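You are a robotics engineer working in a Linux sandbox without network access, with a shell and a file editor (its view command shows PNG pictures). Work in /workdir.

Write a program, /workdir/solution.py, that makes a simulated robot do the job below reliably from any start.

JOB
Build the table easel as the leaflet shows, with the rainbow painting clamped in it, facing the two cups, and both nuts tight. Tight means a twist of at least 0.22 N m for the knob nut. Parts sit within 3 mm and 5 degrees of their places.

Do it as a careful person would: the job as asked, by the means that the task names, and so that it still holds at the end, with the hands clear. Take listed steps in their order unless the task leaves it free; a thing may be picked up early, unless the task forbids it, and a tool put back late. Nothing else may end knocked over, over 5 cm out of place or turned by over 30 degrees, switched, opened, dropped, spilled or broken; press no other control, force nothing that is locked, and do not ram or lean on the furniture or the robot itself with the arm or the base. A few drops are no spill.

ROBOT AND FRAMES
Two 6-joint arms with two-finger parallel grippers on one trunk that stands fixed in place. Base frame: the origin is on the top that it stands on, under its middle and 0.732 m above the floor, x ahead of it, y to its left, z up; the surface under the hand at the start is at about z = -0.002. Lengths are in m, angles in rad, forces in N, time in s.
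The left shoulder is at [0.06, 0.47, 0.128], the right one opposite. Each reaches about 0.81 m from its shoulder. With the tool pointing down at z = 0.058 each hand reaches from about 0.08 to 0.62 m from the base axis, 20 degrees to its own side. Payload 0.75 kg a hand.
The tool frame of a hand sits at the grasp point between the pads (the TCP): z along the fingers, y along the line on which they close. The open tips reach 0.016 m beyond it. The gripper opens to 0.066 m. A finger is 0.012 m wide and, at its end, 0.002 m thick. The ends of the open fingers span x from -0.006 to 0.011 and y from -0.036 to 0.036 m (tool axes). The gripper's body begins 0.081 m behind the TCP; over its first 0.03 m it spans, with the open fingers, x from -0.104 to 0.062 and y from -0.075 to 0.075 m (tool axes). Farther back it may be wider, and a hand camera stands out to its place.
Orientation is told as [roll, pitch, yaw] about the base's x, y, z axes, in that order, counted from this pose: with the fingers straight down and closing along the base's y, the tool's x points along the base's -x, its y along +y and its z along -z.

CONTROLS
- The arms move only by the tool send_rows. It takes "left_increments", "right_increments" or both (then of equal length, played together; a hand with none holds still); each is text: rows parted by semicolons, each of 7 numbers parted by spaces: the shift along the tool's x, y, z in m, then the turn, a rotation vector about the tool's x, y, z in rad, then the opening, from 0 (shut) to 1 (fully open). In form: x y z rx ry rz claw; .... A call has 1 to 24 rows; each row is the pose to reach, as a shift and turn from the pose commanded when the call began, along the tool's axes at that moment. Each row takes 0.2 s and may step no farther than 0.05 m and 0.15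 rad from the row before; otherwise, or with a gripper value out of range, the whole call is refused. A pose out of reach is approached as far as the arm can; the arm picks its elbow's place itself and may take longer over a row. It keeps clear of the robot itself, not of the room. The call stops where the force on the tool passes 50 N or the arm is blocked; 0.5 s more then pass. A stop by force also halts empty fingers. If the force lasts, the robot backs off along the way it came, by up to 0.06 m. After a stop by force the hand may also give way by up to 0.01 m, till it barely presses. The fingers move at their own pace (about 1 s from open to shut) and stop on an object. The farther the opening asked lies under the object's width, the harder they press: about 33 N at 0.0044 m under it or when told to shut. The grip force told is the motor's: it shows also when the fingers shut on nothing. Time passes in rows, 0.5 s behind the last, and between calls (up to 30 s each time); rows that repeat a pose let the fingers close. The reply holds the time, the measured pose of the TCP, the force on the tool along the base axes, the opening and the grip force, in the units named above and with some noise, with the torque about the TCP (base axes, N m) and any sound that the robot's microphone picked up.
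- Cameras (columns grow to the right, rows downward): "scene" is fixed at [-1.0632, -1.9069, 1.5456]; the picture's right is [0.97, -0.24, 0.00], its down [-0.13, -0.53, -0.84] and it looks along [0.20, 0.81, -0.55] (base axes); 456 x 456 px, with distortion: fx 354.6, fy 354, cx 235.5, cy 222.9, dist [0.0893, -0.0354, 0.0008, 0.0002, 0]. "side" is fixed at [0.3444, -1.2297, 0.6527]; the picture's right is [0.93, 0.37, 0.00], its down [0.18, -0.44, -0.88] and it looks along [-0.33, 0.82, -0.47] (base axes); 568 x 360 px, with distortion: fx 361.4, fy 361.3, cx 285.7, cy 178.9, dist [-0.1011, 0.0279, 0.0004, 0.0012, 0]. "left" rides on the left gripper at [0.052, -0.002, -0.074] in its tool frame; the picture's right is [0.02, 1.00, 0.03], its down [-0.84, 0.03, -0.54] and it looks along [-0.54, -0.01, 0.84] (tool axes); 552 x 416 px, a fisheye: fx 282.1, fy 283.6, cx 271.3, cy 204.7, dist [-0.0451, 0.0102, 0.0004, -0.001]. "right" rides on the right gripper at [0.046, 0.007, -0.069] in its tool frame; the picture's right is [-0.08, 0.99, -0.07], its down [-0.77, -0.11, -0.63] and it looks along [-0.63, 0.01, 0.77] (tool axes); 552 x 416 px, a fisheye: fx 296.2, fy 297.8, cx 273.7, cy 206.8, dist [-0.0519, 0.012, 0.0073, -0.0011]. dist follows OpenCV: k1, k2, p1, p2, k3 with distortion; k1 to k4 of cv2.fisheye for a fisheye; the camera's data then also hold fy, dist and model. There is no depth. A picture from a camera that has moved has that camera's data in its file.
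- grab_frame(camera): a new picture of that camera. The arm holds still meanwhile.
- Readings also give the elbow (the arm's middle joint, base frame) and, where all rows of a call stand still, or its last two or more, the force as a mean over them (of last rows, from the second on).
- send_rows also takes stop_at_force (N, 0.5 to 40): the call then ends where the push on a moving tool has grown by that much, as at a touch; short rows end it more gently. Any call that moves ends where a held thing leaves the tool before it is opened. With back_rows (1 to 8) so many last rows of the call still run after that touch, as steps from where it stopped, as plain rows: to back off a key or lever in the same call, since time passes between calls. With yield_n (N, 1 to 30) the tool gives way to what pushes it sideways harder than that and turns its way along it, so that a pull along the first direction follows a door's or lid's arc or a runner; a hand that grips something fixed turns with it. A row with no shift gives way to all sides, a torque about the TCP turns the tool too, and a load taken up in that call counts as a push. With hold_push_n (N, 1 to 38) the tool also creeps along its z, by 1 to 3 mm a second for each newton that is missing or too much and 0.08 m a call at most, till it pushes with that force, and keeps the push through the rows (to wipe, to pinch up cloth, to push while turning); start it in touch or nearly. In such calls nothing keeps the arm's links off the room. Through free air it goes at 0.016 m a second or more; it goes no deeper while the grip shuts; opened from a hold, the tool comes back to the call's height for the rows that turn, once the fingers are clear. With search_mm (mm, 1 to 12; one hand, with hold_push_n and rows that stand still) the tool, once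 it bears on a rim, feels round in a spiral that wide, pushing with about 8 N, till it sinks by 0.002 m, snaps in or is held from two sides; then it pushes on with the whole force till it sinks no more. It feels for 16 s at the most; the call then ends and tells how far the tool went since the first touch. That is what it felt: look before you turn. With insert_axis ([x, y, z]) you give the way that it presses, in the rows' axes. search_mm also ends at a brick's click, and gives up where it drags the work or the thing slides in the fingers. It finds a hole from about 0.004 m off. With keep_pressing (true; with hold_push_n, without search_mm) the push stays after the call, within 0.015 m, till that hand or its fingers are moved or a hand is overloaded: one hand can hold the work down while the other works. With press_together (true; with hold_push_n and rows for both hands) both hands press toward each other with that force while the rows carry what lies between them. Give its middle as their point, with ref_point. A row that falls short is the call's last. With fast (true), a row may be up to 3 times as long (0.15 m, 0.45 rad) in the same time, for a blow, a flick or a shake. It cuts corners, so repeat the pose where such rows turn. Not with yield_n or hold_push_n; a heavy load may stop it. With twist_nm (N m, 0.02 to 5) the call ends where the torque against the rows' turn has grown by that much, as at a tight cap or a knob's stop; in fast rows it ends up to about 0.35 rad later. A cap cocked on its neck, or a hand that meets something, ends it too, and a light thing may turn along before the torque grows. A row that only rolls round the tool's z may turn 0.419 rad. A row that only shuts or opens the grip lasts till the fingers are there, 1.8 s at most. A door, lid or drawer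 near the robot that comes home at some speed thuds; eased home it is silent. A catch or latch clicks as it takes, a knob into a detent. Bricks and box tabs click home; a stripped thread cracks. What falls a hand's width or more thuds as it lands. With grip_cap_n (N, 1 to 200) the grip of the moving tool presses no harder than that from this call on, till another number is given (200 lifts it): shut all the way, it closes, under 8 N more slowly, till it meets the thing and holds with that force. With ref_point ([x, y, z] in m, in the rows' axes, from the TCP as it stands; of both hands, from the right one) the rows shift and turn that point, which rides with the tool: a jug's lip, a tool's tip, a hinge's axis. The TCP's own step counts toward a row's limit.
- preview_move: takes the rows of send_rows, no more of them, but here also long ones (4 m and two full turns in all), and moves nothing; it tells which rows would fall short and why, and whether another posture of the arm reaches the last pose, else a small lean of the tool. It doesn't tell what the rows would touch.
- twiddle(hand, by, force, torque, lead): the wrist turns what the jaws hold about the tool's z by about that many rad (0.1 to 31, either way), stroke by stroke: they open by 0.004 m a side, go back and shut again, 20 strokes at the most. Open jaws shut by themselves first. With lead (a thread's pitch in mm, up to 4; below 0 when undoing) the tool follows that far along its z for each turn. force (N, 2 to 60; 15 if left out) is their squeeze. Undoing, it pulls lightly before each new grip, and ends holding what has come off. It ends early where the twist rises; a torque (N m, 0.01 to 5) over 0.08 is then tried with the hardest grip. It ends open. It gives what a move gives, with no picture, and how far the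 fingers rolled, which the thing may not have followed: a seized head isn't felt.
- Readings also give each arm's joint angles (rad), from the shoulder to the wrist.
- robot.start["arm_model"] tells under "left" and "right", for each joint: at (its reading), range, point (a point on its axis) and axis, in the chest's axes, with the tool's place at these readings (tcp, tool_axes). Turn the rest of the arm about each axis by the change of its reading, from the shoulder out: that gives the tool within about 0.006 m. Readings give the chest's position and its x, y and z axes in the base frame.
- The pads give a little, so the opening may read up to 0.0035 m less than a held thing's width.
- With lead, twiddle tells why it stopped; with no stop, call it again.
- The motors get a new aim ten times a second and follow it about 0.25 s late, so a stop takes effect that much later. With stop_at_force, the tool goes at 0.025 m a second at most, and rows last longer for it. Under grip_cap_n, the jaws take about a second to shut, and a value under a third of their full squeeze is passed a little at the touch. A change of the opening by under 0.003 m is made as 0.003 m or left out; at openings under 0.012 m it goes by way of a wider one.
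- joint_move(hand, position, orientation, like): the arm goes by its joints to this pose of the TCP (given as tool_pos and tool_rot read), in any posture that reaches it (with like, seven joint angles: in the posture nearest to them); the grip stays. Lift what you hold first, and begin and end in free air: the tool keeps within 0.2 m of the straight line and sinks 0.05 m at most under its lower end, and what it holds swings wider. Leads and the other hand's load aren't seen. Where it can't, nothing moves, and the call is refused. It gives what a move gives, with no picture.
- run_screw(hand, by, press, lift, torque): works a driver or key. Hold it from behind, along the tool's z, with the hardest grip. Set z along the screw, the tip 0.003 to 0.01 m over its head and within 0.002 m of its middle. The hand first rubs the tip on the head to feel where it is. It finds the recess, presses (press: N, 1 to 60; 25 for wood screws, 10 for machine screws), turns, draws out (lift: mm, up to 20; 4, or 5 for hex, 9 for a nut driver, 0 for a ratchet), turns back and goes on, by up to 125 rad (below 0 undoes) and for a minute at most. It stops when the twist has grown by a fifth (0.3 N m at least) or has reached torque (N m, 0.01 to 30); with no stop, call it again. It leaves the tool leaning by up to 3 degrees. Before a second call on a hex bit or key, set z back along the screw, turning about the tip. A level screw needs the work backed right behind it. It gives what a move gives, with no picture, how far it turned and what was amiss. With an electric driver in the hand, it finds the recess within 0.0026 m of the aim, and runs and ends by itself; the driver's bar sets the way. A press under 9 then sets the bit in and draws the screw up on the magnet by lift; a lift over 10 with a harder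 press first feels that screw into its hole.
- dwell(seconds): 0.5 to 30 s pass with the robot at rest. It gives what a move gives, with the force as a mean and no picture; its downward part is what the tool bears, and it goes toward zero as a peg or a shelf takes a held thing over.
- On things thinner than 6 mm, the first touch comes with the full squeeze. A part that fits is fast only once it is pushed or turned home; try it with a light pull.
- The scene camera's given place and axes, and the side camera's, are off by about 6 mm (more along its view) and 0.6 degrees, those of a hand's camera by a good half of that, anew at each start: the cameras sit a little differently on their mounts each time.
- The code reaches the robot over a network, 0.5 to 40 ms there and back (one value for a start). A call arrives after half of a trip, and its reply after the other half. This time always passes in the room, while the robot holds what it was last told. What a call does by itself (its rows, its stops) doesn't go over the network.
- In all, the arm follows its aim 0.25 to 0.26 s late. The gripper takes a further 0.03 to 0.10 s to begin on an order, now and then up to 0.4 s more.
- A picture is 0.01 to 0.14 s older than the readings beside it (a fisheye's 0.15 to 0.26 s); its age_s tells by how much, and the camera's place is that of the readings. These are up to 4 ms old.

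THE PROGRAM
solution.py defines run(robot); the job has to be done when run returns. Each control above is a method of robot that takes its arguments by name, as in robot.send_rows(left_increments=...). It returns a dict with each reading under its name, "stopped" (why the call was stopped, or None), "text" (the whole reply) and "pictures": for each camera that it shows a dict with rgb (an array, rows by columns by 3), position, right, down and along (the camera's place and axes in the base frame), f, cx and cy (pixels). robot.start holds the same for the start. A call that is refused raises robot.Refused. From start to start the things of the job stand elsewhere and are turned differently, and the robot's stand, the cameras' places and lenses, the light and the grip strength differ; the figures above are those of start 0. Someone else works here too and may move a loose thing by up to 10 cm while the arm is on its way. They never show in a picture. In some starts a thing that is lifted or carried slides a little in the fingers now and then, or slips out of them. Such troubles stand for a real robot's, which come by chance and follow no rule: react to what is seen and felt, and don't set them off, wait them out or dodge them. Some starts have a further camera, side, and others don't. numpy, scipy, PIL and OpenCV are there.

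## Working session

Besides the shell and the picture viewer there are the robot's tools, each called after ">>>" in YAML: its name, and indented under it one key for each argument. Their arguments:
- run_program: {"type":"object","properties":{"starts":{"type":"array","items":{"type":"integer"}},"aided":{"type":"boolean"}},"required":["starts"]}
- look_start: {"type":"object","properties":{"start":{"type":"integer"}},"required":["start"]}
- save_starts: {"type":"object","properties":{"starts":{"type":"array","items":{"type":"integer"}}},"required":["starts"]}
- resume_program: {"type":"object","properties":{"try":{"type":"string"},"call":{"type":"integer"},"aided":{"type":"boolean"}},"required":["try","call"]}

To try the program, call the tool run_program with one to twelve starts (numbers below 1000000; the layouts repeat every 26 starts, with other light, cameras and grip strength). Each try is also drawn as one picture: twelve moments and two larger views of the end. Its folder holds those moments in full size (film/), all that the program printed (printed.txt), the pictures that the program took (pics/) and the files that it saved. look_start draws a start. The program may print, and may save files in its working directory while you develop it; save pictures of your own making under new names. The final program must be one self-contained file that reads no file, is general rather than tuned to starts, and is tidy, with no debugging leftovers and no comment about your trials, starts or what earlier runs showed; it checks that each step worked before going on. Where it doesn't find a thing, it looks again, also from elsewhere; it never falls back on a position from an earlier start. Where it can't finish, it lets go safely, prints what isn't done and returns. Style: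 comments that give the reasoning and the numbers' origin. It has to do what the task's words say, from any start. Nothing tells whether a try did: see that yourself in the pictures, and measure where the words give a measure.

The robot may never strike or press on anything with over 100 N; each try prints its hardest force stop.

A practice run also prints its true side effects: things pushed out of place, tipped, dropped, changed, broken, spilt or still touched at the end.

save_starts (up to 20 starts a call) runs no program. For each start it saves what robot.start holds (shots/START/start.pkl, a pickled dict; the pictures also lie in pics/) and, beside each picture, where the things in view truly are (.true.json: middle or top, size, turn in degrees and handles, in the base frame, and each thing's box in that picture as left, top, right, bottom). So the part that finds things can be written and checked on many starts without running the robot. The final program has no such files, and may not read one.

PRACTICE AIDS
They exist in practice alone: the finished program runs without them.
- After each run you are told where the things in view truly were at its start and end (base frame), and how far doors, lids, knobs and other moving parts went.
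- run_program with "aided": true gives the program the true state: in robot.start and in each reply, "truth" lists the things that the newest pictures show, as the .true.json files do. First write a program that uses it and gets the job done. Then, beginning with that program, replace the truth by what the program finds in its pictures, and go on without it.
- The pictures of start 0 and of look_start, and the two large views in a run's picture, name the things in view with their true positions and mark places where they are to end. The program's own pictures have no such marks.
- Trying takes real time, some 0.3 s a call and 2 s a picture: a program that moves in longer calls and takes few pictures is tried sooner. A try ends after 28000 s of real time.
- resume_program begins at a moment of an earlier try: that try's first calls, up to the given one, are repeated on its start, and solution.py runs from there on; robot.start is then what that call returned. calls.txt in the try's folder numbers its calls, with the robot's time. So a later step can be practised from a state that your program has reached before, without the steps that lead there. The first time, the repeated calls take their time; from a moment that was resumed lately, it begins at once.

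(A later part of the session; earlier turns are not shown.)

>>> resume_program:
  try: "063_start216"
  call: 917
  aided: true

```text
start 216: the program ran to its end; ended at 568 s after 3 calls; force stops 0; side effects: ea post0 is still touched; picture: runs/064_start216/film.png
truly, at the start (base frame, m): easel base middle [0.38, 0.09, 0.014], turned -99.0 degrees; upright middle [0.382, 0.336, 0.023], turned 163.0 degrees; upright middle [0.429, 0.342, 0.02], turned -92.0 degrees; ledge peg middle [0.264, -0.222, 0.012], turned -16.0 degrees; ledge peg middle [0.292, -0.113, 0.012], turned 172.0 degrees; foot rail middle [0.116, -0.12, 0.005], turned 89.0 degrees; ledge middle [0.248, 0.387, 0.012], turned 59.0 degrees; rainbow painting middle [0.506, 0.271, 0.009], turned -76.0 degrees; clamp bar middle [0.314, -0.451, 0.004], turned -154.0 degrees; head rail middle [0.132, -0.344, 0.003], turned 9.0 degrees; steel cup middle [0.272, -0.338, 0.011], turned 128.0 degrees; steel cup middle [0.469, -0.302, 0.011], turned -93.0 degrees; knob nut middle [0.181, -0.064, 0.004], turned 115.0 degrees; knob nut middle [0.191, 0.155, 0.004], turned -90.0 degrees; peg board middle [0.287, -0.137, 0.002], turned 74.0 degrees; clamp rest middle [0.39, -0.215, 0.003], turned -102.0 degrees
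truly, at the end (base frame, m): easel base middle [0.21, 0.029, 0.014], turned -104.0 degrees; upright middle [0.22, -0.036, 0.151], turned -104.0 degrees; upright middle [0.346, 0.233, 0.02], turned -115.0 degrees; ledge peg middle [0.264, -0.222, 0.012], turned -16.0 degrees; ledge peg middle [0.292, -0.113, 0.012], turned 172.0 degrees; foot rail middle [0.103, -0.215, 0.005], turned 51.0 degrees; ledge middle [0.248, 0.387, 0.012], turned 59.0 degrees; rainbow painting middle [0.367, 0.094, 0.045], turned -103.0 degrees; clamp bar middle [0.314, -0.451, 0.004], turned -154.0 degrees; head rail middle [0.132, -0.344, 0.003], turned 9.0 degrees; steel cup middle [0.272, -0.338, 0.011], turned 128.0 degrees; steel cup middle [0.469, -0.302, 0.011], turned -93.0 degrees; knob nut middle [0.069, -0.14, 0.004], turned 52.0 degrees; peg board middle [0.287, -0.137, 0.002], turned 74.0 degrees; drive roller middle [0.338, -0.648, 0.019], turned -31.0 degrees; clamp rest middle [0.39, -0.215, 0.003], turned -102.0 degrees
clock: 567.5
left_tool_pos: [0.2339, -0.0249, 0.1838]
left_tool_rot: [0.12, -1.396, -1.881]
left_contact_force: [0.1, 0.1, 12.5]
left_torque: [-0.13, -0.32, 0.16]
left_width: 0.0122
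left_grasp_force: 33.3
left_joint angles: [0.96, 0.251, 0.0, 1.986, 1.96, 0.867, -2.334]
left_elbow: [0.1361, 0.3611, 0.4039]
right_tool_pos: [0.2938, -0.5525, 0.2894]
right_tool_rot: [0.034, 0.002, -0.377]
right_contact_force: [3.9, -0.8, 1.9]
right_torque: [-0.01, -0.1, 0.07]
right_width: 0.0
right_grasp_force: 25.6
right_joint angles: [-0.365, -0.347, 0.0, 1.721, 0.033, 1.77, 0.017]
right_elbow: [0.0172, -0.4541, 0.4301]
left joints allow a turn about the tool's z of: [0.698, -5.236]
chest position: [-0.0001, -0.0, 0.128]
chest axes: [[1.0, 0.0, 0.0001], [0.0, 1.0, 0.0], [-0.0001, 0.0, 1.0]]
left [{'name': 'easel base', 'centre': [0.21, 0.029, 0.014], 'size': [0.189, 0.172, 0.034], 'yaw': -104.0, 'tilt': 0, 'foot_top_z': [-0.003, 0.031]}, {'name': 'upright', 'centre': [0.22, -0.036, 0.151], 'size': [0.019, 0.013, 0.24], 'yaw': -104.0, 'tilt': 177, 'foot_top_z': [0.031, 0.271]}, {'name': 'upright', 'centre': [0.346, 0.233, 0.02], 'size': [0.019, 0.013, 0.24], 'yaw': -115.0, 'tilt': 92, 'foot_top_z': [0.006, 0.035]}]
right [{'name': 'easel base', 'centre': [0.21, 0.029, 0.014], 'size': [0.189, 0.172, 0.034], 'yaw': -104.0, 'tilt': 0, 'foot_top_z': [-0.003, 0.031]}, {'name': 'upright', 'centre': [0.22, -0.036, 0.151], 'size': [0.019, 0.013, 0.24], 'yaw': -104.0, 'tilt': 177, 'foot_top_z': [0.031, 0.271]}, {'name': 'upright', 'centre': [0.346, 0.233, 0.02], 'size': [0.019, 0.013, 0.24], 'yaw': -115.0, 'tilt': 92, 'foot_top_z': [0.006, 0.035]}]
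scene [{'name': 'easel base', 'centre': [0.21, 0.029, 0.014], 'size': [0.189, 0.172, 0.034], 'yaw': -104.0, 'tilt': 0, 'foot_top_z': [-0.003, 0.031]}, {'name': 'upright', 'centre': [0.22, -0.036, 0.151], 'size': [0.019, 0.013, 0.24], 'yaw': -104.0, 'tilt': 177, 'foot_top_z': [0.031, 0.271]}, {'name': 'upright', 'centre': [0.346, 0.233, 0.02], 'size': [0.019, 0.013, 0.24], 'yaw': -115.0, 'tilt': 92, 'foot_top_z': [0.006, 0.035]}]
```

```bash
cd /workdir; cp tmp/final_063.py solution.py; cat src/d_parts.py src/k_look.py; grep -n "def turn_over" -B3 -A12 src/*.py
```

```text
# ----------------------------------------------------------------------------
# The kit and the gripper. Sizes in mm, measured in close-up pictures; the whole
# kit is scaled by one factor that is estimated along with everything else.
# Easel axes: x along the rails, the cups toward -y, z up.
# ----------------------------------------------------------------------------

POSTS = (-62, 62)          # the uprights' places along every rail
BEAM_TOP, SOCKET_FLOOR = 36, 6
SHOULDER, STUD_TIP, PEG_HOLE = 225, 254, 69      # along an upright, from its foot
THREAD, PITCH = 7, 1       # a nut slips on till it is this far from home, and is turned the rest of the way
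RECESSES, RECESS_FLOOR, TRAY_TOP = ((-40, -78), (40, -78)), 6, 14


def slots(half_x, half_y, z):
    return [box((x - half_x, x + half_x), half_y, z) for x in POSTS]


def tapered(rings, stuff):
    """A bar along z through rings of (z, half width in x, half width in y)."""
    return Solid([(a * x, b * y, z) for z, x, y in rings for a in (-1, 1) for b in (-1, 1)], stuff)


BASE = Shape([box(100, 30, (0, BEAM_TOP), WOOD), box(78.5, (-108, -30), (0, TRAY_TOP), WOOD),
              box((-100, -78.5), (-112, 70), (0, 20), WOOD), box((78.5, 100), (-112, 70), (0, 20), WOOD)],
             slots(10.4, 7.4, (SOCKET_FLOOR, BEAM_TOP))
             + [rod((x, y, 0), [(RECESS_FLOOR, 19), (TRAY_TOP, 19)], sides=32) for x, y in RECESSES])
UPRIGHT = Shape([tapered([(0, 8, 5), (2, 10, 7), (SHOULDER - 5, 10, 7), (SHOULDER, 7, 4.5)], WOOD),
                 rod(0, [(SHOULDER, 2.9), (STUD_TIP - 3, 2.9), (STUD_TIP, 0.8)], STEEL)],
                [rod((0, 0, PEG_HOLE), [(-10, 3), (10, 3)], axis=0)])
FOOT_RAIL = Shape([box(84, 16, 8, BROWN)], slots(10.9, 7.9, 8))
PEG = Shape([rod(0, [(-24, 7.4), (-23.5, 7.9), (0, 7.9)], BROWN), rod(0, [(0, 2.5), (17, 2.5), (19, 1.7)], YELLOW)])
LEDGE = Shape([box(84, (-11, 14), (0, 32), WOOD), box(84, (-40, -11), (0, 14), WOOD),
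               box(84, (-40, -29), (14, 21), WOOD)], slots(10.5, 7.5, (0, 32)))
PAINTING = Shape([box(63.5, 7.8, 51, BLACK), box(63.5, (7.8, 8), 51, PALE), box(63.5, (-8, -7.8), (34, 51), BLACK)]
                 + [box(x, (-8, -7.8), (-51, 34), hue)
                    for x, hue in (((-63.5, -21), YELLOW), ((-21, 25), RED), ((25, 63.5), BLUE))])
CLAMP_BAR = Shape([box(84, (-40, 14), (0, 12), RED), box(30, (-40, -35), (-10, 0), RED)], slots(11, 8, (0, 12)))
HEAD_RAIL = Shape([box(80, 13, 6, WOOD)], [rod((x, 0, 0), [(-6, 4.3), (6, 4.3)]) for x in POSTS])
NUT = Shape([rod(0, [(-3, 15.2), (7, 15.2)], BLACK, sides=36), rod(0, [(-7, 6.5), (-3, 6.5)], BLACK)],
            [rod(0, [(-7, 3.2), (7, 3.2)])])
CUP = Shape([rod(0, [(0, 18), (30, 18)], MIRROR, sides=36)], [rod(0, [(2, 17.2), (30, 17.2)], sides=36)])

# The leaflet leans back by 30 degrees from its front edge and shows drawings in four columns and three rows.
LEAFLET = Shape([Solid([(x, y, z) for x in (-212, 212) for y, z in ((0, 0), (152, 268), (162, 268), (196, 0))], PALE)])
WALL = Shape([box(1200, (215, 400), (0, 900))], step=1)      # in the axes of a leaflet, which stands along it
DRAWING_COLUMNS, DRAWING_HEIGHTS = np.array([-150, -50, 50, 150]) * MM, np.array([42, 116, 181]) * MM

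# A finger as rings of (z, x from, x to, y from, y to) in tool axes, y counted from its pad.
FINGER = np.array([(16, -1, 10.5, -0.5, 2), (-20, -14.5, 17, 3, 18), (-45, -24, 28, 5, 28),
                   (-73, -30, 24, 7, 31)]) * MM
FINGER_EDGES = np.array([[(10, 0, 15.3), (-0.5, 0, 15.3)], [(-0.5, 0, 15.3), (-26.2, 7.1, -55)],
                         [(19.6, 21.5, -34), (10, -0.3, 15.3)]]) * MM    # its outline as its camera sees it
PAD = np.array([4, 0, 9]) * MM       # the fingers toe in, so they touch near their tips
TIP = np.array([4.5, 0, 16]) * MM

# The same and the rest of the hand as balls (x, y, z, radius), for keeping clear of things.
FINGER_BALLS = np.array([(0.5, 1.3, 14.5, 1.5), (8.5, 1.3, 14.5, 1.5), (-1, 3, 9, 2.6), (8.5, 3, 9, 2.6),
                         (-3, 5, 2, 4), (8, 5, 2, 4), (-6, 8, -8, 6), (8.5, 8, -8, 6), (-9, 11, -20, 8.5),
                         (9, 11, -20, 8.5), (-13, 15, -36, 11.5), (12, 15, -36, 11.5),
                         (-13, 19, -56, 14), (13, 19, -56, 14)]) * MM
HAND_BALLS = np.array([(x, y, -86, 16) for x in (-9, 9) for y in np.linspace(-64, 64, 8)]
                      + [(0, 0, -116, 26), (0, 0, -150, 32), (0, 0, -188, 37), (-34, 0, -100, 16),
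                         (-42, 0, -124, 18), (-68, 0, -122, 20), (32, 0, -85, 7)]
                      + [(x, y, z, 15) for x, z in ((-76, -116), (-98, -109), (-102, -127)) for y in (-11, 11)]) * MM


# ----------------------------------------------------------------------------
# Moving about and looking
# ----------------------------------------------------------------------------

PAIRS = ("upright", "nut", "cup", "peg")
AT_REST = ((0.1, 0.05), (3, 3))       # mm and degrees by which a part may have moved: hardly, or by a nudge
PARKED = -20       # degrees: turned outward, an arm is out of the other's way
# Inward turn, reach, height, tilt and roll of the first pictures: a near ring and a far one. The hands
# stay as high as they start, and roll so that the fingers don't hide the same things each time.
SURVEY = ([(inward, 0.2, 0.28, -20, roll) for inward, roll in ((-35, 0), (10, 20), (50, -20), (92, 0))]
          + [(inward, 0.33, 0.29, -3, roll) for inward, roll in ((80, 20), (55, -20), (28, 20), (0, -20), (-28, 0))])


class Bench:
    """The robot at its table, and all that it knows of what lies there."""

    def __init__(self, robot):
        self.belief, self.ground, self.random = Belief(), Ground(), np.random.default_rng(0)
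        self.arms = [Arm(robot, self.belief, side) for side in ("left", "right")]
        self.arms[1].other, self.arms[0].other = self.arms
        self.parts = [Part(self.belief, kind) for kind in KINDS.values() for _ in range(1 + (kind.name in PAIRS))]
        self.base = self.parts[0]
        self.belief.fixed = [Body(shape, shift(*arm.kin.shoulder[:2]))
                             for arm in self.arms for shape in (ARM_PLATE, ARM_COLUMN)]
        self.belief.fixed += [Body(MAST, np.eye(4))]

    def try_to_go(self, arm, posture):
        arm.regain_aim()
        for margin in (20 * MM, 12 * MM, 5 * MM, 4 * MM, 3 * MM):
            path = Space(arm, self.ground).path(arm.posture, posture, margin, self.random)
            if path:
                arm.trim = np.zeros(6)
                arm.follow(path, 0.7 if arm.load else 1)
                return True
        return False

    def go(self, arm, posture):
        if not self.try_to_go(arm, posture):
            raise Trouble(f"the {arm.side} arm finds no clear way")

    def park(self, arm):
        if travel(arm.posture, arm.above(PARKED)) > 0.1:
            self.go(arm, arm.above(PARKED))

    def view(self, points, distance, arms=None, **wishes):
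        """A picture of these points, taken by the nearer free hand that can get at them; None if neither can."""
        free = arms or [arm for arm in self.arms if not arm.load]
        free = sorted(free, key=lambda arm: norm(points.mean(0) - arm.kin.shoulder))
        for farther, arm in itertools.product((1, 1.3, 1.7, 2.3), free):
            space = Space(arm, self.ground, other_arm=bool(arm.other.load))
            for posture in space.viewpoints(points, farther * distance, self.random, **wishes)[:1]:
                if not arm.other.load:
                    self.park(arm.other)
                if self.try_to_go(arm, posture):
                    if arm.opening < OPEN:
                        arm.grip(OPEN)
                    return arm.picture()
        LOG("no view")
        return None

    def track(self, picture, part, slack=AT_REST):
        """Fit a part where it is thought to be; failing that, allow for ever more movement (mm, degrees).

        Tells how well it fits, or None if the picture shows too little of it.
        """
        before, best = self.belief.save(), (0, None)
        for i, (mm, degrees) in enumerate(slack):
            part.may_have_moved(mm, degrees)
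            fit = Fit(picture, part)
            if i == 0 and (expected := fit.count) < 12:
                return None
            # The least movement that explains the picture is the likeliest. Gloss and shade can spoil the colours.
            quality = fit.quality and (fit.quality * (0.4 + 0.6 * fit.colour_match())
                                       - 0.04 * i - 0.1 * max(0, norm(fit.x) - 4))
            quality *= min(1, fit.count / (0.85 * expected))      # a fit that slinks out of sight proves little
            LOG("  fit", part.name, mm, fit.count, round(quality, 2), round(norm(fit.x), 1), level=2)
            # A hand sees its own load from one side only, and a fit that is little better may be quite wrong.
            if quality > best[0] + 0.1 * (best[0] > 0.55 and picture.arm.load is part):
                fit.accept()
                if all(arm.touches_load() for arm in self.arms if arm.load is part):
                    best = quality, self.belief.save()
            self.belief.restore(before)
            if quality > 0.8:
                break
        if best[0] > 0.5:
            self.belief.restore(best[1])
        return best[0]

    def review(self, picture, but=()):
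        """Fit the parts nearby: they tell where the camera is. A missing one is sought round its place."""
        for part in self.parts:
            shows = part.known and not part.tumbled and prominence(picture, part.body) > 0.5
            if shows and part not in (*but, picture.arm.other.load):
                quality = self.track(picture, part, AT_REST[:1 if part.seat else 2])
                absent = quality is not None and quality < 0.35 and prominence(picture, part.body) > 2
                if absent and part.parent is None:
                    middle = part.body.middle[:2]
                    part.missed = not self.detect(part, [picture], middle - 0.13, middle + 0.13, 0.66)
                    LOG("missing", part.name, round(quality, 2), part.missed, (part.body.middle[:2] - middle) * 1e3)

    def unsettle(self):
        """After the easel has been touched, its parts may be anywhere within their play."""
        self.base.may_have_moved(1, 0.7)
        for part in self.parts:
            if part.seat and part.parent is part.seat:
                part.seat.expect(max(part.seat.offset()[0], 0) if part.seat.thread or not part.seat.checked else 0)

    def detect(self, part, pictures, low=BENCH[0], high=BENCH[1], least=0.56, charted=None):
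        def candidates(rests, count):
            chart = Chart(pictures[:count], np.maximum(low, BENCH[0]), np.minimum(high, BENCH[1]))
            return [c for rest in rests for c in chart.candidates(rest, self.belief.size, 3 + 6 // len(rests))]

        if part.tumbled:
            found = candidates(part.kind.rests + part.kind.odd, charted) + candidates(part.kind.propped, 1)
        else:
            found = candidates(part.rests, charted)
        return choose(part, sorted(found, key=lambda c: -c[0]), pictures, least=least)

    def survey(self):
        """Find everything, and learn the arms' errors from seeing the same parts in many postures."""
        for arm in self.arms:
            self.park(arm)
        pictures = []
        for arm in self.arms:
            for place in SURVEY:
                self.go(arm, arm.above(*place))
                pictures.append(arm.picture())
            learn_camera(arm, pictures[-len(SURVEY):])
        # Till the errors are known the pictures disagree by centimetres, so the base is sought in each alone.
        rest, unlearnt = self.base.kind.rests[0], self.belief.cov.copy()
        candidates = [c for picture in pictures for c in Chart([picture], *BENCH, 6 * MM).candidates(rest, 1, 2)]
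        if not choose(self.base, sorted(candidates, key=lambda c: -c[0])[:8], pictures, mm=30):
            raise Trouble("the base is nowhere to be seen")
        # That first step was too large for a linear filter: keep where it led, but learn the certainty anew.
        self.belief.cov = unlearnt
        rest.put(self.base, self.base.T, 30, 8)
        examine(self.base, pictures, 10)
        leaflets = sorted(find_leaflets(pictures), key=lambda leaflet: abs(leaflet.T[1, 3]))
        self.belief.fixed += leaflets + [Body(WALL, leaflet.T) for leaflet in leaflets[:1]]
        for part in self.parts[1:]:
            self.detect(part, pictures)
        self.ground.update(pictures, self.belief.bodies())
        for arm in self.arms:
            eyes = []
            for _ in range(4):
                picture = self.view(self.base.body.world(BASE.sparse), 0.22, [arm], unlike=eyes)
                if picture:
                    self.review(picture)
                    eyes.append(picture.eye)

    def close_up(self, part, elevation=(45, 85), **wishes):
        picture = self.view(part.body.world(part.shape.sparse), 0.1 + part.shape.radius, elevation=elevation, **wishes)
        if picture:
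            self.review(picture, but=[part])
        return picture

    def inspect(self, part):
        """Look at a loose part from close by. If it has fallen, has been moved or was never found, search for it."""
        part.missed, middle = False, part.body.middle
        picture = part.known and not part.tumbled and self.close_up(part)
        if picture:
            # From afar a part's two ends can be mixed up, so other poses get their chance too.
            quality = self.track(picture, part) or 0
            better = self.detect(part, [picture], middle[:2] - 0.06, middle[:2] + 0.06, max(0.6, quality + 0.02))
            if better or quality > 0.6:
                return
            LOG("lost", part.name, quality)
        self.search(part)

    def search(self, part):
        """Look round where the part was last, then all over the table."""
        places = [np.array([x, y, 0]) for y in np.linspace(-0.56, 0.56, 6) for x in (0.13, 0.35, 0.57)]
        last = part.body.middle * [1, 1, 0]
        places = [last] * 3 * part.known + sorted(places, key=lambda place: norm(place - last))
        part.tumbled, pictures = True, []
        for place in places:
            patch = place + 0.1 * np.array([[x, y, 0.2] for x in (-1, 0, 1) for y in (-1, 0, 1)])
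            picture = self.view(patch, 0.24, elevation=(50, 88), unlike=[p.eye for p in pictures[:2]])
            if picture:
                pictures = [picture] + pictures[:2]
                self.review(picture)
                if self.detect(part, pictures, place[:2] - 0.25, place[:2] + 0.25) and self.identify(part):
                    return self.ground.update(pictures, self.belief.bodies())
        raise Trouble(f"a {part.name} is nowhere to be seen")

    def identify(self, part):
        """From above, a part looks much the same on several of its sides. Views from lower down tell them apart."""
        pictures, middle = [], part.body.middle[:2]
        for elevation in ((50, 85), (20, 45), (20, 45)):
            pictures += filter(None, [self.close_up(part, elevation, unlike=[picture.eye for picture in pictures])])
        part.tumbled = not self.detect(part, pictures, middle - 0.05, middle + 0.05, 0.58, charted=1)
        if part.name == "cup" and not part.tumbled and len(pictures) > 1 and abs(part.T[2, 2]) > 0.9:
            # Its outline is the same either way up. But seen from low down its mouth is dark, and its bottom shines.
            top, picture = part.body.middle + CUP.middle * self.belief.size, pictures[-1].locate()
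            LOG("mouth", picture.tones[0][picture.cell(picture.project(top))])
            if (picture.tones[0][picture.cell(picture.project(top))] < -0.4) != (part.T[2, 2] > 0):
                part.turn_over()
        LOG("identified", part.name, not part.tumbled, part.body.middle * 1e3, part.T[2, :3], TR(part.name))
        return not part.tumbled
src/j_plan.py-106-    def needs_both_hands(self):
src/j_plan.py-107-        return self.name == "painting" and abs(self.T[2, 1]) > 0.7
src/j_plan.py-108-
src/j_plan.py:109:    def turn_over(self):
src/j_plan.py-110-        """Take it to be the other way up, in the same place."""
src/j_plan.py-111-        self.relabel(shift(z=2 * MIRROR_HEIGHTS[self.name] * MM * self.belief.size) @ turn(math.pi * Y))
src/j_plan.py-112-
src/j_plan.py-113-    def fall(self):
src/j_plan.py-114-        """Till it has been seen again, a part that was lost counts as lying right below."""
src/j_plan.py-115-        self.put(Rest(self.shape, self.T[2, :3]).at(self.body.middle[:2], 0, self.belief.size), spread(20, 20))
src/j_plan.py-116-        self.tumbled = True
src/j_plan.py-117-
src/j_plan.py-118-
src/j_plan.py-119-class Seat:
src/j_plan.py-120-    """A part's place on the base, in mm, and the play that it has there. It goes in along way for depth mm.
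src/j_plan.py-121-
```

```bash
cd /workdir; cat src/f_vision.py
```

```text
# ----------------------------------------------------------------------------
# Pictures, and fitting a shape's edges to them
# ----------------------------------------------------------------------------

def sample(image, pixels):
    flat = pixels.reshape(-1, pixels.shape[-2], 2).astype(np.float32)
    values = cv2.remap(image, flat, None, cv2.INTER_LINEAR, borderMode=cv2.BORDER_REPLICATE)
    return values.reshape(pixels.shape[:-1] + image.shape[2:])


def ramp(value, zero, one):
    return np.clip((value - zero) / (one - zero), 0, 1)


# The materials by brightness, red over green and green over blue (see Picture.tones). The ramps end at
# the extremes measured on lit and shaded faces, and begin about half way to the nearest other material.
LOOKS = {
    WOOD: lambda light, rg, gb: ramp(rg + gb, 0.12, 0.24) * ramp(rg, 0.55, 0.45) * ramp(light, -1.1, -0.75),
    BROWN: lambda light, rg, gb: ramp(rg, -0.01, 0.08) * ramp(rg, 0.5, 0.38) * ramp(light, -0.15, -0.35),
    RED: lambda light, rg, gb: ramp(rg - 0.5 * gb, 0.17, 0.32),
    BLACK: lambda light, rg, gb: ramp(light, -0.35, -0.6) * ramp(abs(rg), 0.2, 0.1) * ramp(gb, 0.25, 0.12),
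    STEEL: lambda light, rg, gb: ramp(abs(rg), 0.2, 0.1) * ramp(abs(gb + 0.04), 0.28, 0.17),
    YELLOW: lambda light, rg, gb: ramp(gb, 0.25, 0.42),
    BLUE: lambda light, rg, gb: ramp(np.minimum(gb, rg + gb), -0.2, -0.35),
    MIRROR: lambda light, rg, gb: ramp(abs(rg - 0.07), 0.25, 0.17) * ramp(abs(gb - 0.07), 0.38, 0.28),
    PALE: lambda light, rg, gb: ramp(abs(rg - 0.02), 0.18, 0.1) * ramp(abs(gb), 0.3, 0.18) * ramp(light, -1.0, -0.7),
    GLARE: lambda light, rg, gb: np.full(light.shape, 0.7),
}
GRAZING = 0.45      # a top seen at less than this sine mirrors the room, whatever it is made of
RIM = 1.03      # rad from the lens's axis; beyond it the corners are black


class Picture:
    """One frame of a hand's fisheye camera."""

    def __init__(self, data, arm, other_balls):
        self.arm, self.q, self.width, self.other_balls = arm, arm.q, arm.width, other_balls
        self.rgb = np.asarray(data["rgb"], np.float32)
        self.focal, self.centre = np.array([data["f"], data["fy"]]), np.array([data["cx"], data["cy"]])
        self.bend = np.r_[np.asarray(data["dist"])[::-1], 1]
        self.limit = np.array(self.rgb.shape[1::-1]) - 1

    def locate(self):
        """Bring the camera's pose up to date with all that has been learnt."""
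        self.pose = self.arm.true_pose(self.q) @ self.arm.mount
        self.eye = self.pose[:3, 3]
        return self

    def lens(self, points):
        """Pixels of points given in the camera's axes."""
        off = np.maximum(np.hypot(points[..., 0], points[..., 1]), 1e-9)
        angle = np.minimum(np.arctan2(off, points[..., 2]), 1.5)
        return self.centre + self.focal * points[..., :2] * (angle * np.polyval(self.bend, angle ** 2) / off)[..., None]

    def project(self, points):
        return self.lens(apply(inv(self.pose), points))

    def rays(self, pixels):
        flat = (pixels - self.centre) / self.focal
        angle = bent = np.maximum(np.linalg.norm(flat, axis=-1), 1e-9)
        for _ in range(5):
            angle = bent / np.polyval(self.bend, angle ** 2)
        return np.c_[flat * (np.sin(angle) / bent)[:, None], np.cos(angle)] @ self.pose[:3, :3].T

    def cell(self, pixels):
        whole = np.clip(pixels + 0.5, 0, self.limit).astype(int)
        return whole[..., 1], whole[..., 0]

    @cached_property
    def sight(self):
        """How far each pixel sees before the robot itself, or the lens's rim, is in the way."""
        depth = np.zeros(self.rgb.shape[:2], np.float32)
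        cv2.circle(depth, self.centre.astype(int), int(RIM * self.focal[0]), 9, -1)
        depth[:3] = depth[-3:] = depth[:, :3] = depth[:, -3:] = 0
        centres, radii = self.other_balls
        far = np.linalg.norm(centres - self.eye, axis=1)
        arm = np.full_like(depth, 9)
        for i in np.argsort(-far):
            size = self.focal[0] * math.asin(min(1, radii[i] / far[i]))
            cv2.circle(arm, self.project(centres[i]).astype(int), int(1.1 * size + 3), far[i] - radii[i], -1)
        steps = np.linspace(0, len(FINGER) - 1, 13)
        z, *sides = [np.interp(steps, np.arange(len(FINGER)), column) for column in FINGER.T]
        for sign in (-1, 1):
            rings = np.stack([np.c_[x, sign * (y + self.width / 2), z] for x in sides[:2] for y in sides[2:]], 1)
            pixels = self.lens(apply(inv(self.arm.mount), rings)).astype(np.int32)
            for i in range(len(steps) - 1):
                hull = cv2.convexHull(pixels[i:i + 2].reshape(-1, 2))
                cv2.fillConvexPoly(arm, hull, 0)
                cv2.polylines(arm, [hull], True, 0, 8)
        return np.minimum(depth, arm)

    def shows(self, points):
        return np.linalg.norm(points - self.eye, axis=-1) < self.sight[self.cell(self.project(points))]

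    @cached_property
    def tones(self):
        """Logs of brightness, red over green and green over blue, each against the bare table."""
        logs = np.log(cv2.GaussianBlur(self.rgb, (0, 0), 0.8) + 6) - self.arm.tint
        light = logs.max(2)
        light -= np.percentile(light[self.sight > 1], 75) if (self.sight > 1).any() else 0
        return light, logs[..., 0] - logs[..., 1], logs[..., 1] - logs[..., 2]

    @lru_cache(18)
    def likeness(self, stuff):
        """0 to 1 for each pixel: could it show this material?"""
        return LOOKS[stuff](*self.tones).astype(np.float32)

    @cached_property
    def ink(self):
        """0 to 1 for each pixel: is it darker or more coloured than the white round it?"""
        white = np.log(cv2.GaussianBlur(self.rgb.min(2), (0, 0), 1.2) + 6)
        return ramp(cv2.morphologyEx(white, cv2.MORPH_CLOSE, np.ones((61, 61))) - white, 0.12, 0.35)

    @cached_property
    def edges(self):
        """Thinned edge pixels, and the direction across each."""
        smooth = cv2.GaussianBlur(16 * np.sqrt(self.rgb), (0, 0), 0.9)
        gx, gy = cv2.Sobel(smooth, -1, 1, 0), cv2.Sobel(smooth, -1, 0, 1)
        across = 0.5 * np.arctan2(2 * (gx * gy).sum(2), (gx * gx - gy * gy).sum(2))
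        size = np.sqrt((gx * gx + gy * gy).sum(2))
        thin = cv2.Canny(*[(size * f(across)).astype(np.int16) for f in (np.cos, np.sin)], 22, 40, L2gradient=True)
        return thin > 0, across

    @lru_cache(18)
    def edge_distance(self, stuff):
        """For 12 directions: how far is the next edge that has this material on that side?"""
        thin, across = self.edges
        pixels = np.argwhere(thin & (self.sight > 0))[:, ::-1]
        across, maps = across[self.cell(pixels)], []
        for angle in np.arange(12) * math.pi / 6:
            beside = self.likeness(stuff)[self.cell(pixels + 2.2 * np.array([math.cos(angle), math.sin(angle)]))]
            blank = np.ones(thin.shape, np.uint8)
            blank[self.cell(pixels[(abs(np.cos(across - angle)) > 0.88) & (beside > 0.3)])] = 0
            maps.append((4 * np.minimum(cv2.distanceTransform(blank, cv2.DIST_L2, 3), 63)).astype(np.uint8))
        return np.array(maps)      # in quarter pixels


class Outline:
    """Points on those edges of a body that a picture should show."""

    def __init__(self, picture, body, others):
        self.picture, shape = picture, body.shape
        facing = (shape.faces * (body.local(picture.eye) - shape.points)[:, None]).sum(2) > 0
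        crease = facing.all(1) & ((shape.faces[:, 0] * shape.faces[:, 1]).sum(1) < 0.6)
        k = np.flatnonzero((facing.sum(1) == 1) | crease)
        k = k[picture.shows(body.world(shape.points[k]))]
        cells = (picture.project(body.world(shape.points[k])) / 3).astype(int)     # one point in 3 pixels
        k = k[np.unique(cells @ [2000, 2] + crease[k], return_index=True)[1]]
        self.points, self.along, self.side = shape.points[k], shape.along[k], np.ones(len(k))
        self.place(body)
        to = body.world(self.points) - picture.eye
        far = np.linalg.norm(to, axis=1)
        rays = [unit(to)] + [picture.rays(self.pixels + step * self.normals) for step in (1.8, -1.8)]
        depth, stuff, normal, sunk, which = [a.reshape(3, len(k), *a.shape[1:])
                                             for a in cast([body] + others, picture.eye, np.vstack(rays))]
        # Each normal is made to point at the body's own outer face. A crease counts only if both faces show.
        miss = abs(np.minimum(depth[1:], 9) - far)
        own = np.einsum("snk,nfk->snf", normal[1:], shape.faces[k] @ body.T[:3, :3].T).max(2) > 0.5
        own = (which[1:] == 0) & (own | (miss < 0.02 * far) & ~crease[k])
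        miss = np.where(own, miss + sunk[1:] - 0.01 * crease[k] * normal[1:, :, 2], 9)
        inner = miss.argmin(0)
        keep = (depth[0] > far - 0.4 * MM) & np.where(crease[k], own.all(0), own.any(0))
        # With the same material on both sides, or a mirror on one, an edge may be too faint to find. The table is pale.
        stuff[stuff == NOTHING] = PALE
        alike = stuff[1] == stuff[2]
        stuff[(normal[..., 2] > 0.5) & ((normal * rays).sum(2) > -GRAZING)] = GLARE
        self.stuff = stuff[1 + inner, np.arange(len(k))][keep]
        self.faint = (alike[keep] | np.isin(self.stuff, (MIRROR, GLARE))) & (sunk[1] == sunk[2])[keep]
        self.points, self.along, self.side = self.points[keep], self.along[keep], (1 - 2 * inner)[keep]
        self.place(body)

    def place(self, body):
        """Pixels, normals, and how a shift, turn or growth of the body moves each point along its normal."""
        view = inv(self.picture.pose) @ body.T
        points = self.points * body.size
        self.pixels = self.picture.lens(apply(view, points))
        slope = np.stack([self.picture.lens(apply(view, points + 1e-5 * e)) - self.pixels for e in np.eye(3)], 2) / 1e-5
        self.tangents = unit(np.einsum("nij,nj->ni", slope, self.along))
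        self.normals = self.tangents[:, ::-1] * [-1, 1] * self.side[:, None]
        pull = np.einsum("ni,nij->nj", self.normals, slope)
        self.J = np.c_[pull, np.cross(points, pull), (pull * self.points).sum(1)]

    def worth(self, root):
        """Each point's share in fixing the pose, so that a rail's ends and holes count as much as its sides."""
        J = self.J @ root * np.where(self.faint, 0.4, 1)[:, None]
        share = np.sqrt(np.einsum("ni,ij,nj->n", J, np.linalg.inv(J.T @ J + 4 * np.eye(7)), J)) + 1e-9
        return share / share.sum()

    def search(self, reach):
        """Offset to the likeliest edge along each normal, and a weight from 0 to 1."""
        steps = np.arange(-reach - 2, reach + 2.01, 0.5)
        line = self.pixels[:, None] + self.normals[:, None] * steps[:, None]
        profile = np.mean([sample(self.picture.rgb, line + a * self.tangents[:, None]) for a in (-1, 0, 1)], 0)
        slope = 2 * np.linalg.norm(ndimage.gaussian_filter1d(profile, 1.3, axis=1, order=1), axis=2)
        fits = np.zeros(slope.shape)
        for stuff in set(self.stuff):
            some = self.stuff == stuff
            fits[some] = sample(self.picture.likeness(stuff), line[some] + 2 * self.normals[some, None])
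        contrast = slope * np.sqrt(150 / (profile.max(2) + 10))
        weight = contrast ** 2 / (contrast ** 2 + 14 ** 2) * (0.15 + 0.85 * fits)
        peak = (slope[:, 1:-1] > slope[:, 2:]) & (slope[:, 1:-1] >= slope[:, :-2])
        score = peak * (weight * contrast ** 0.3 * np.exp(-0.5 * (steps / reach) ** 2))[:, 1:-1]
        i, j = np.arange(len(score)), score.argmax(1) + 1
        before, at, after = slope[i, j - 1], slope[i, j], slope[i, j + 1]
        offset = steps[j] + 0.25 * (before - after) / np.minimum(before - 2 * at + after, -1e-6)
        # Blur acts on light, not on its coded value, so edges seem 0.2 pixels off toward their dark side.
        offset += 0.2 * np.sign((profile[i, j + 1] - profile[i, j - 1]).sum(1))
        return np.where(peak.any(1), offset, 0), weight[i, j] * peak.any(1)


class Fit:
    """The pose and size of a thing that explain a picture best, given how unsure both are.

    quality is the share of its outline that was found, from 0 to 1; count is the number of edge points.
    """

    def __init__(self, picture, thing):
        picture.arm.assume(picture.q)
        self.picture, self.thing, belief = picture.locate(), thing, thing.belief
        arm, self.start, self.others = picture.arm, thing.body, belief.bodies(but=[thing])
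        camera = arm.jacobian(picture.q) + belief.row((arm.bracket, twists(picture.pose)))
        self.A = np.vstack([twists(inv(thing.T)) @ (thing.jacobian() - camera), belief.row((thing.growth, [[1.0]]))])
        # Errors of the shapes and the lens are common to all points of a fit and don't average out.
        self.floor = np.pad(spread(0.12, 0.1, shift(*thing.shape.middle)), (0, 1)) + np.diag([0] * 6 + [0.002 ** 2])
        self.root = np.linalg.cholesky(self.A @ belief.cov @ self.A.T + self.floor)
        self.quality, self.x = 0.0, np.zeros(7)       # x: the change of pose, in standard deviations
        outline = Outline(picture, self.start, self.others)
        self.count = len(outline.points)
        if self.count >= 12:
            doubt = np.percentile(np.linalg.norm(outline.J @ self.root, axis=1), 85)
            if doubt > 1.2:
                self.sweep(outline, doubt)
            self.refine()

    def body(self):
        step = self.root @ self.x
        return Body(self.start.shape, self.start.T @ small(step), self.start.size + step[6])

    def sweep(self, outline, doubt):
        """Random search: keep the best poses, scatter ever more closely about them."""
        random = np.random.default_rng(0)
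        k = np.searchsorted(np.cumsum(outline.worth(self.root)), (np.arange(100) + 0.5) / 100)
        view = inv(self.picture.pose) @ self.start.T
        J = outline.J[k] @ self.root
        n = int(np.clip(150 * doubt, 300, 3000))
        guesses = random.normal(size=(n, 7)) * 1.4 * np.linspace(0, 1, n)[:, None] ** 0.4
        for blur in np.geomspace(np.clip(doubt / 2.5, 1.5, 8), 1.2, 3 if doubt < 4 else 6):
            steps = guesses @ self.root.T
            R = (view[:3, :3] @ rots(steps[:, 3:6])).transpose(0, 2, 1)
            sizes = self.start.size + steps[:, 6, None, None]
            points = outline.points[k] @ R * sizes + apply(view, steps[:, None, :3])
            pixels = self.picture.lens(points)
            tangents = (self.picture.lens(points + 1e-4 * outline.along[k] @ R) - pixels) * outline.side[k, None]
            ways = np.round(np.arctan2(tangents[..., 0], -tangents[..., 1]) * 6 / math.pi).astype(int) % 12
            rows, columns = self.picture.cell(pixels)
            far = np.zeros(ways.shape)
            for stuff in set(outline.stuff[k]):
                some = outline.stuff[k] == stuff
                far[:, some] = self.picture.edge_distance(stuff)[ways[:, some], rows[:, some], columns[:, some]] / 4
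            found = np.where(self.picture.sight[rows, columns] > 0, 1 / (1 + (far / blur) ** 2), 0.3)
            best = guesses[np.argsort(0.004 * (guesses ** 2).sum(1) - found.mean(1))[:20]]
            scatter = np.linalg.cholesky(np.linalg.inv(4 * np.eye(7) + J.T @ J / (len(k) * (0.45 * blur) ** 2)))
            guesses = np.vstack([best, np.repeat(best, 20, 0) + random.normal(size=(400, 7)) @ scatter.T])
        self.x = best[0]

    def refine(self):
        for reach in (4, 3, 2.5, 1.5):
            if reach in (4, 2.5):
                outline = Outline(self.picture, self.body(), self.others)
            outline.place(self.body())
            self.count = len(outline.points)
            if self.count < 12:
                return
            offset, seen = outline.search(reach)
            J = outline.J @ self.root
            target = offset + J @ self.x
            for _ in range(4):
                # Edges scatter by about 0.4 pixels, but neighbours err alike: count each as 0.8.
                stray = 3 * (target - J @ self.x) / reach
                weight = seen * np.where(outline.faint, 0.3, 1) / (1 + stray ** 2) / 0.8 ** 2
                self.x = np.linalg.solve(J.T * weight @ J + np.eye(7), J.T * weight @ target)
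        self.information, self.pull = outline.J.T * weight @ outline.J, outline.J.T * weight @ target
        found = ramp(seen, 0.1, 0.35) * ramp(abs(target - J @ self.x), 1.5, 0.7)
        worth = outline.worth(np.diag([0.01] * 3 + [0.1] * 3 + [0])) * np.where(outline.faint, 0.3 + 0.7 * found, 1)
        self.quality, self.outline = float(found @ worth / worth.sum()), outline

    def colour_match(self):
        """The share of the thing's visible faces that look like their material."""
        picture, body = self.picture, self.body()
        points = body.world(np.random.default_rng(0).uniform(body.shape.low, body.shape.high, (400, 3)))
        pixels, rays = picture.project(points), unit(points - picture.eye)
        depth, stuff, normal, sunk, which = cast([body] + self.others, picture.eye, rays)
        shown = (which == 0) & ~sunk & (depth < picture.sight[picture.cell(pixels)])
        shown &= (normal * rays).sum(1) < -GRAZING
        weight = shown * np.maximum(normal[:, 2], 0.25)      # side faces may lie in deep shade
        alike = sum(picture.likeness(s)[picture.cell(pixels)] @ (weight * (stuff == s)) for s in set(stuff[shown]))
        return (alike + 0.5) / (weight.sum() + 0.5)

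    def accept(self):
        damp = np.linalg.inv(np.eye(7) + self.information @ self.floor)
        self.thing.belief.learn(self.A, damp @ self.information, damp @ self.pull)


def learn_camera(arm, pictures):
    """Take the table's colour, and the camera's place against the fingers, from pictures with the hand open."""
    picture, belief = pictures[0].locate(), arm.belief
    grey = np.median([p.rgb.mean(2) for p in pictures], 0).astype(np.float32)
    share = np.linspace(0.12, 0.88, 14)[:, None, None]
    ends = np.concatenate([(FINGER_EDGES[:, ::sign] + picture.width / 2 * Y) * [1, sign, 1] for sign in (1, -1)])
    points = (ends[:, 0] + share * (ends[:, 1] - ends[:, 0])).reshape(-1, 3)
    along = np.tile(unit(ends[:, 1] - ends[:, 0]), (len(share), 1))

    def pixels(x, ahead=0.0):
        return picture.lens(apply(inv(arm.mount @ small(x)), points + ahead * along))

    x = np.zeros(6)
    for reach in (36, 24, 14, 8, 4, 3):
        normals = unit(pixels(x, 1e-4) - pixels(x))[:, ::-1] * [-1, 1]
        steps = np.arange(-reach, reach + 0.01, 0.25)
        profile = sample(grey, pixels(x)[:, None] + normals[:, None] * steps[:, None])
        J = np.column_stack([((pixels(x + 1e-5 * e) - pixels(x)) * normals).sum(1) / 1e-5 for e in np.eye(6)])
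        target = steps[ndimage.gaussian_filter1d(profile, 4, axis=1, order=1).argmax(1)] + J @ x
        for _ in range(5):
            weight = 1 / (1 + (6 * (target - J @ x) / reach) ** 2) / 2.0 ** 2
            x = np.linalg.solve(J.T * weight @ J + np.diag(arm.bracket.sigma ** -2), J.T * weight @ target)
    belief.learn(belief.row((arm.bracket, np.eye(6))), J.T * weight @ J, J.T * weight @ target)

    # The bare table is most of what is seen looking down.
    grid = np.mgrid[0:picture.limit[0]:6, 0:picture.limit[1]:6].reshape(2, -1).T
    below = [p.rgb[p.cell(grid)][(p.locate().rays(grid)[:, 2] < -0.7) & (p.sight[p.cell(grid)] > 1)] for p in pictures]
    logs = np.log(np.vstack(below) + 6)
    logs = logs[logs.min(1) > np.median(logs.min(1))]
    arm.tint = np.median(logs - logs.mean(1, keepdims=True), 0)
```

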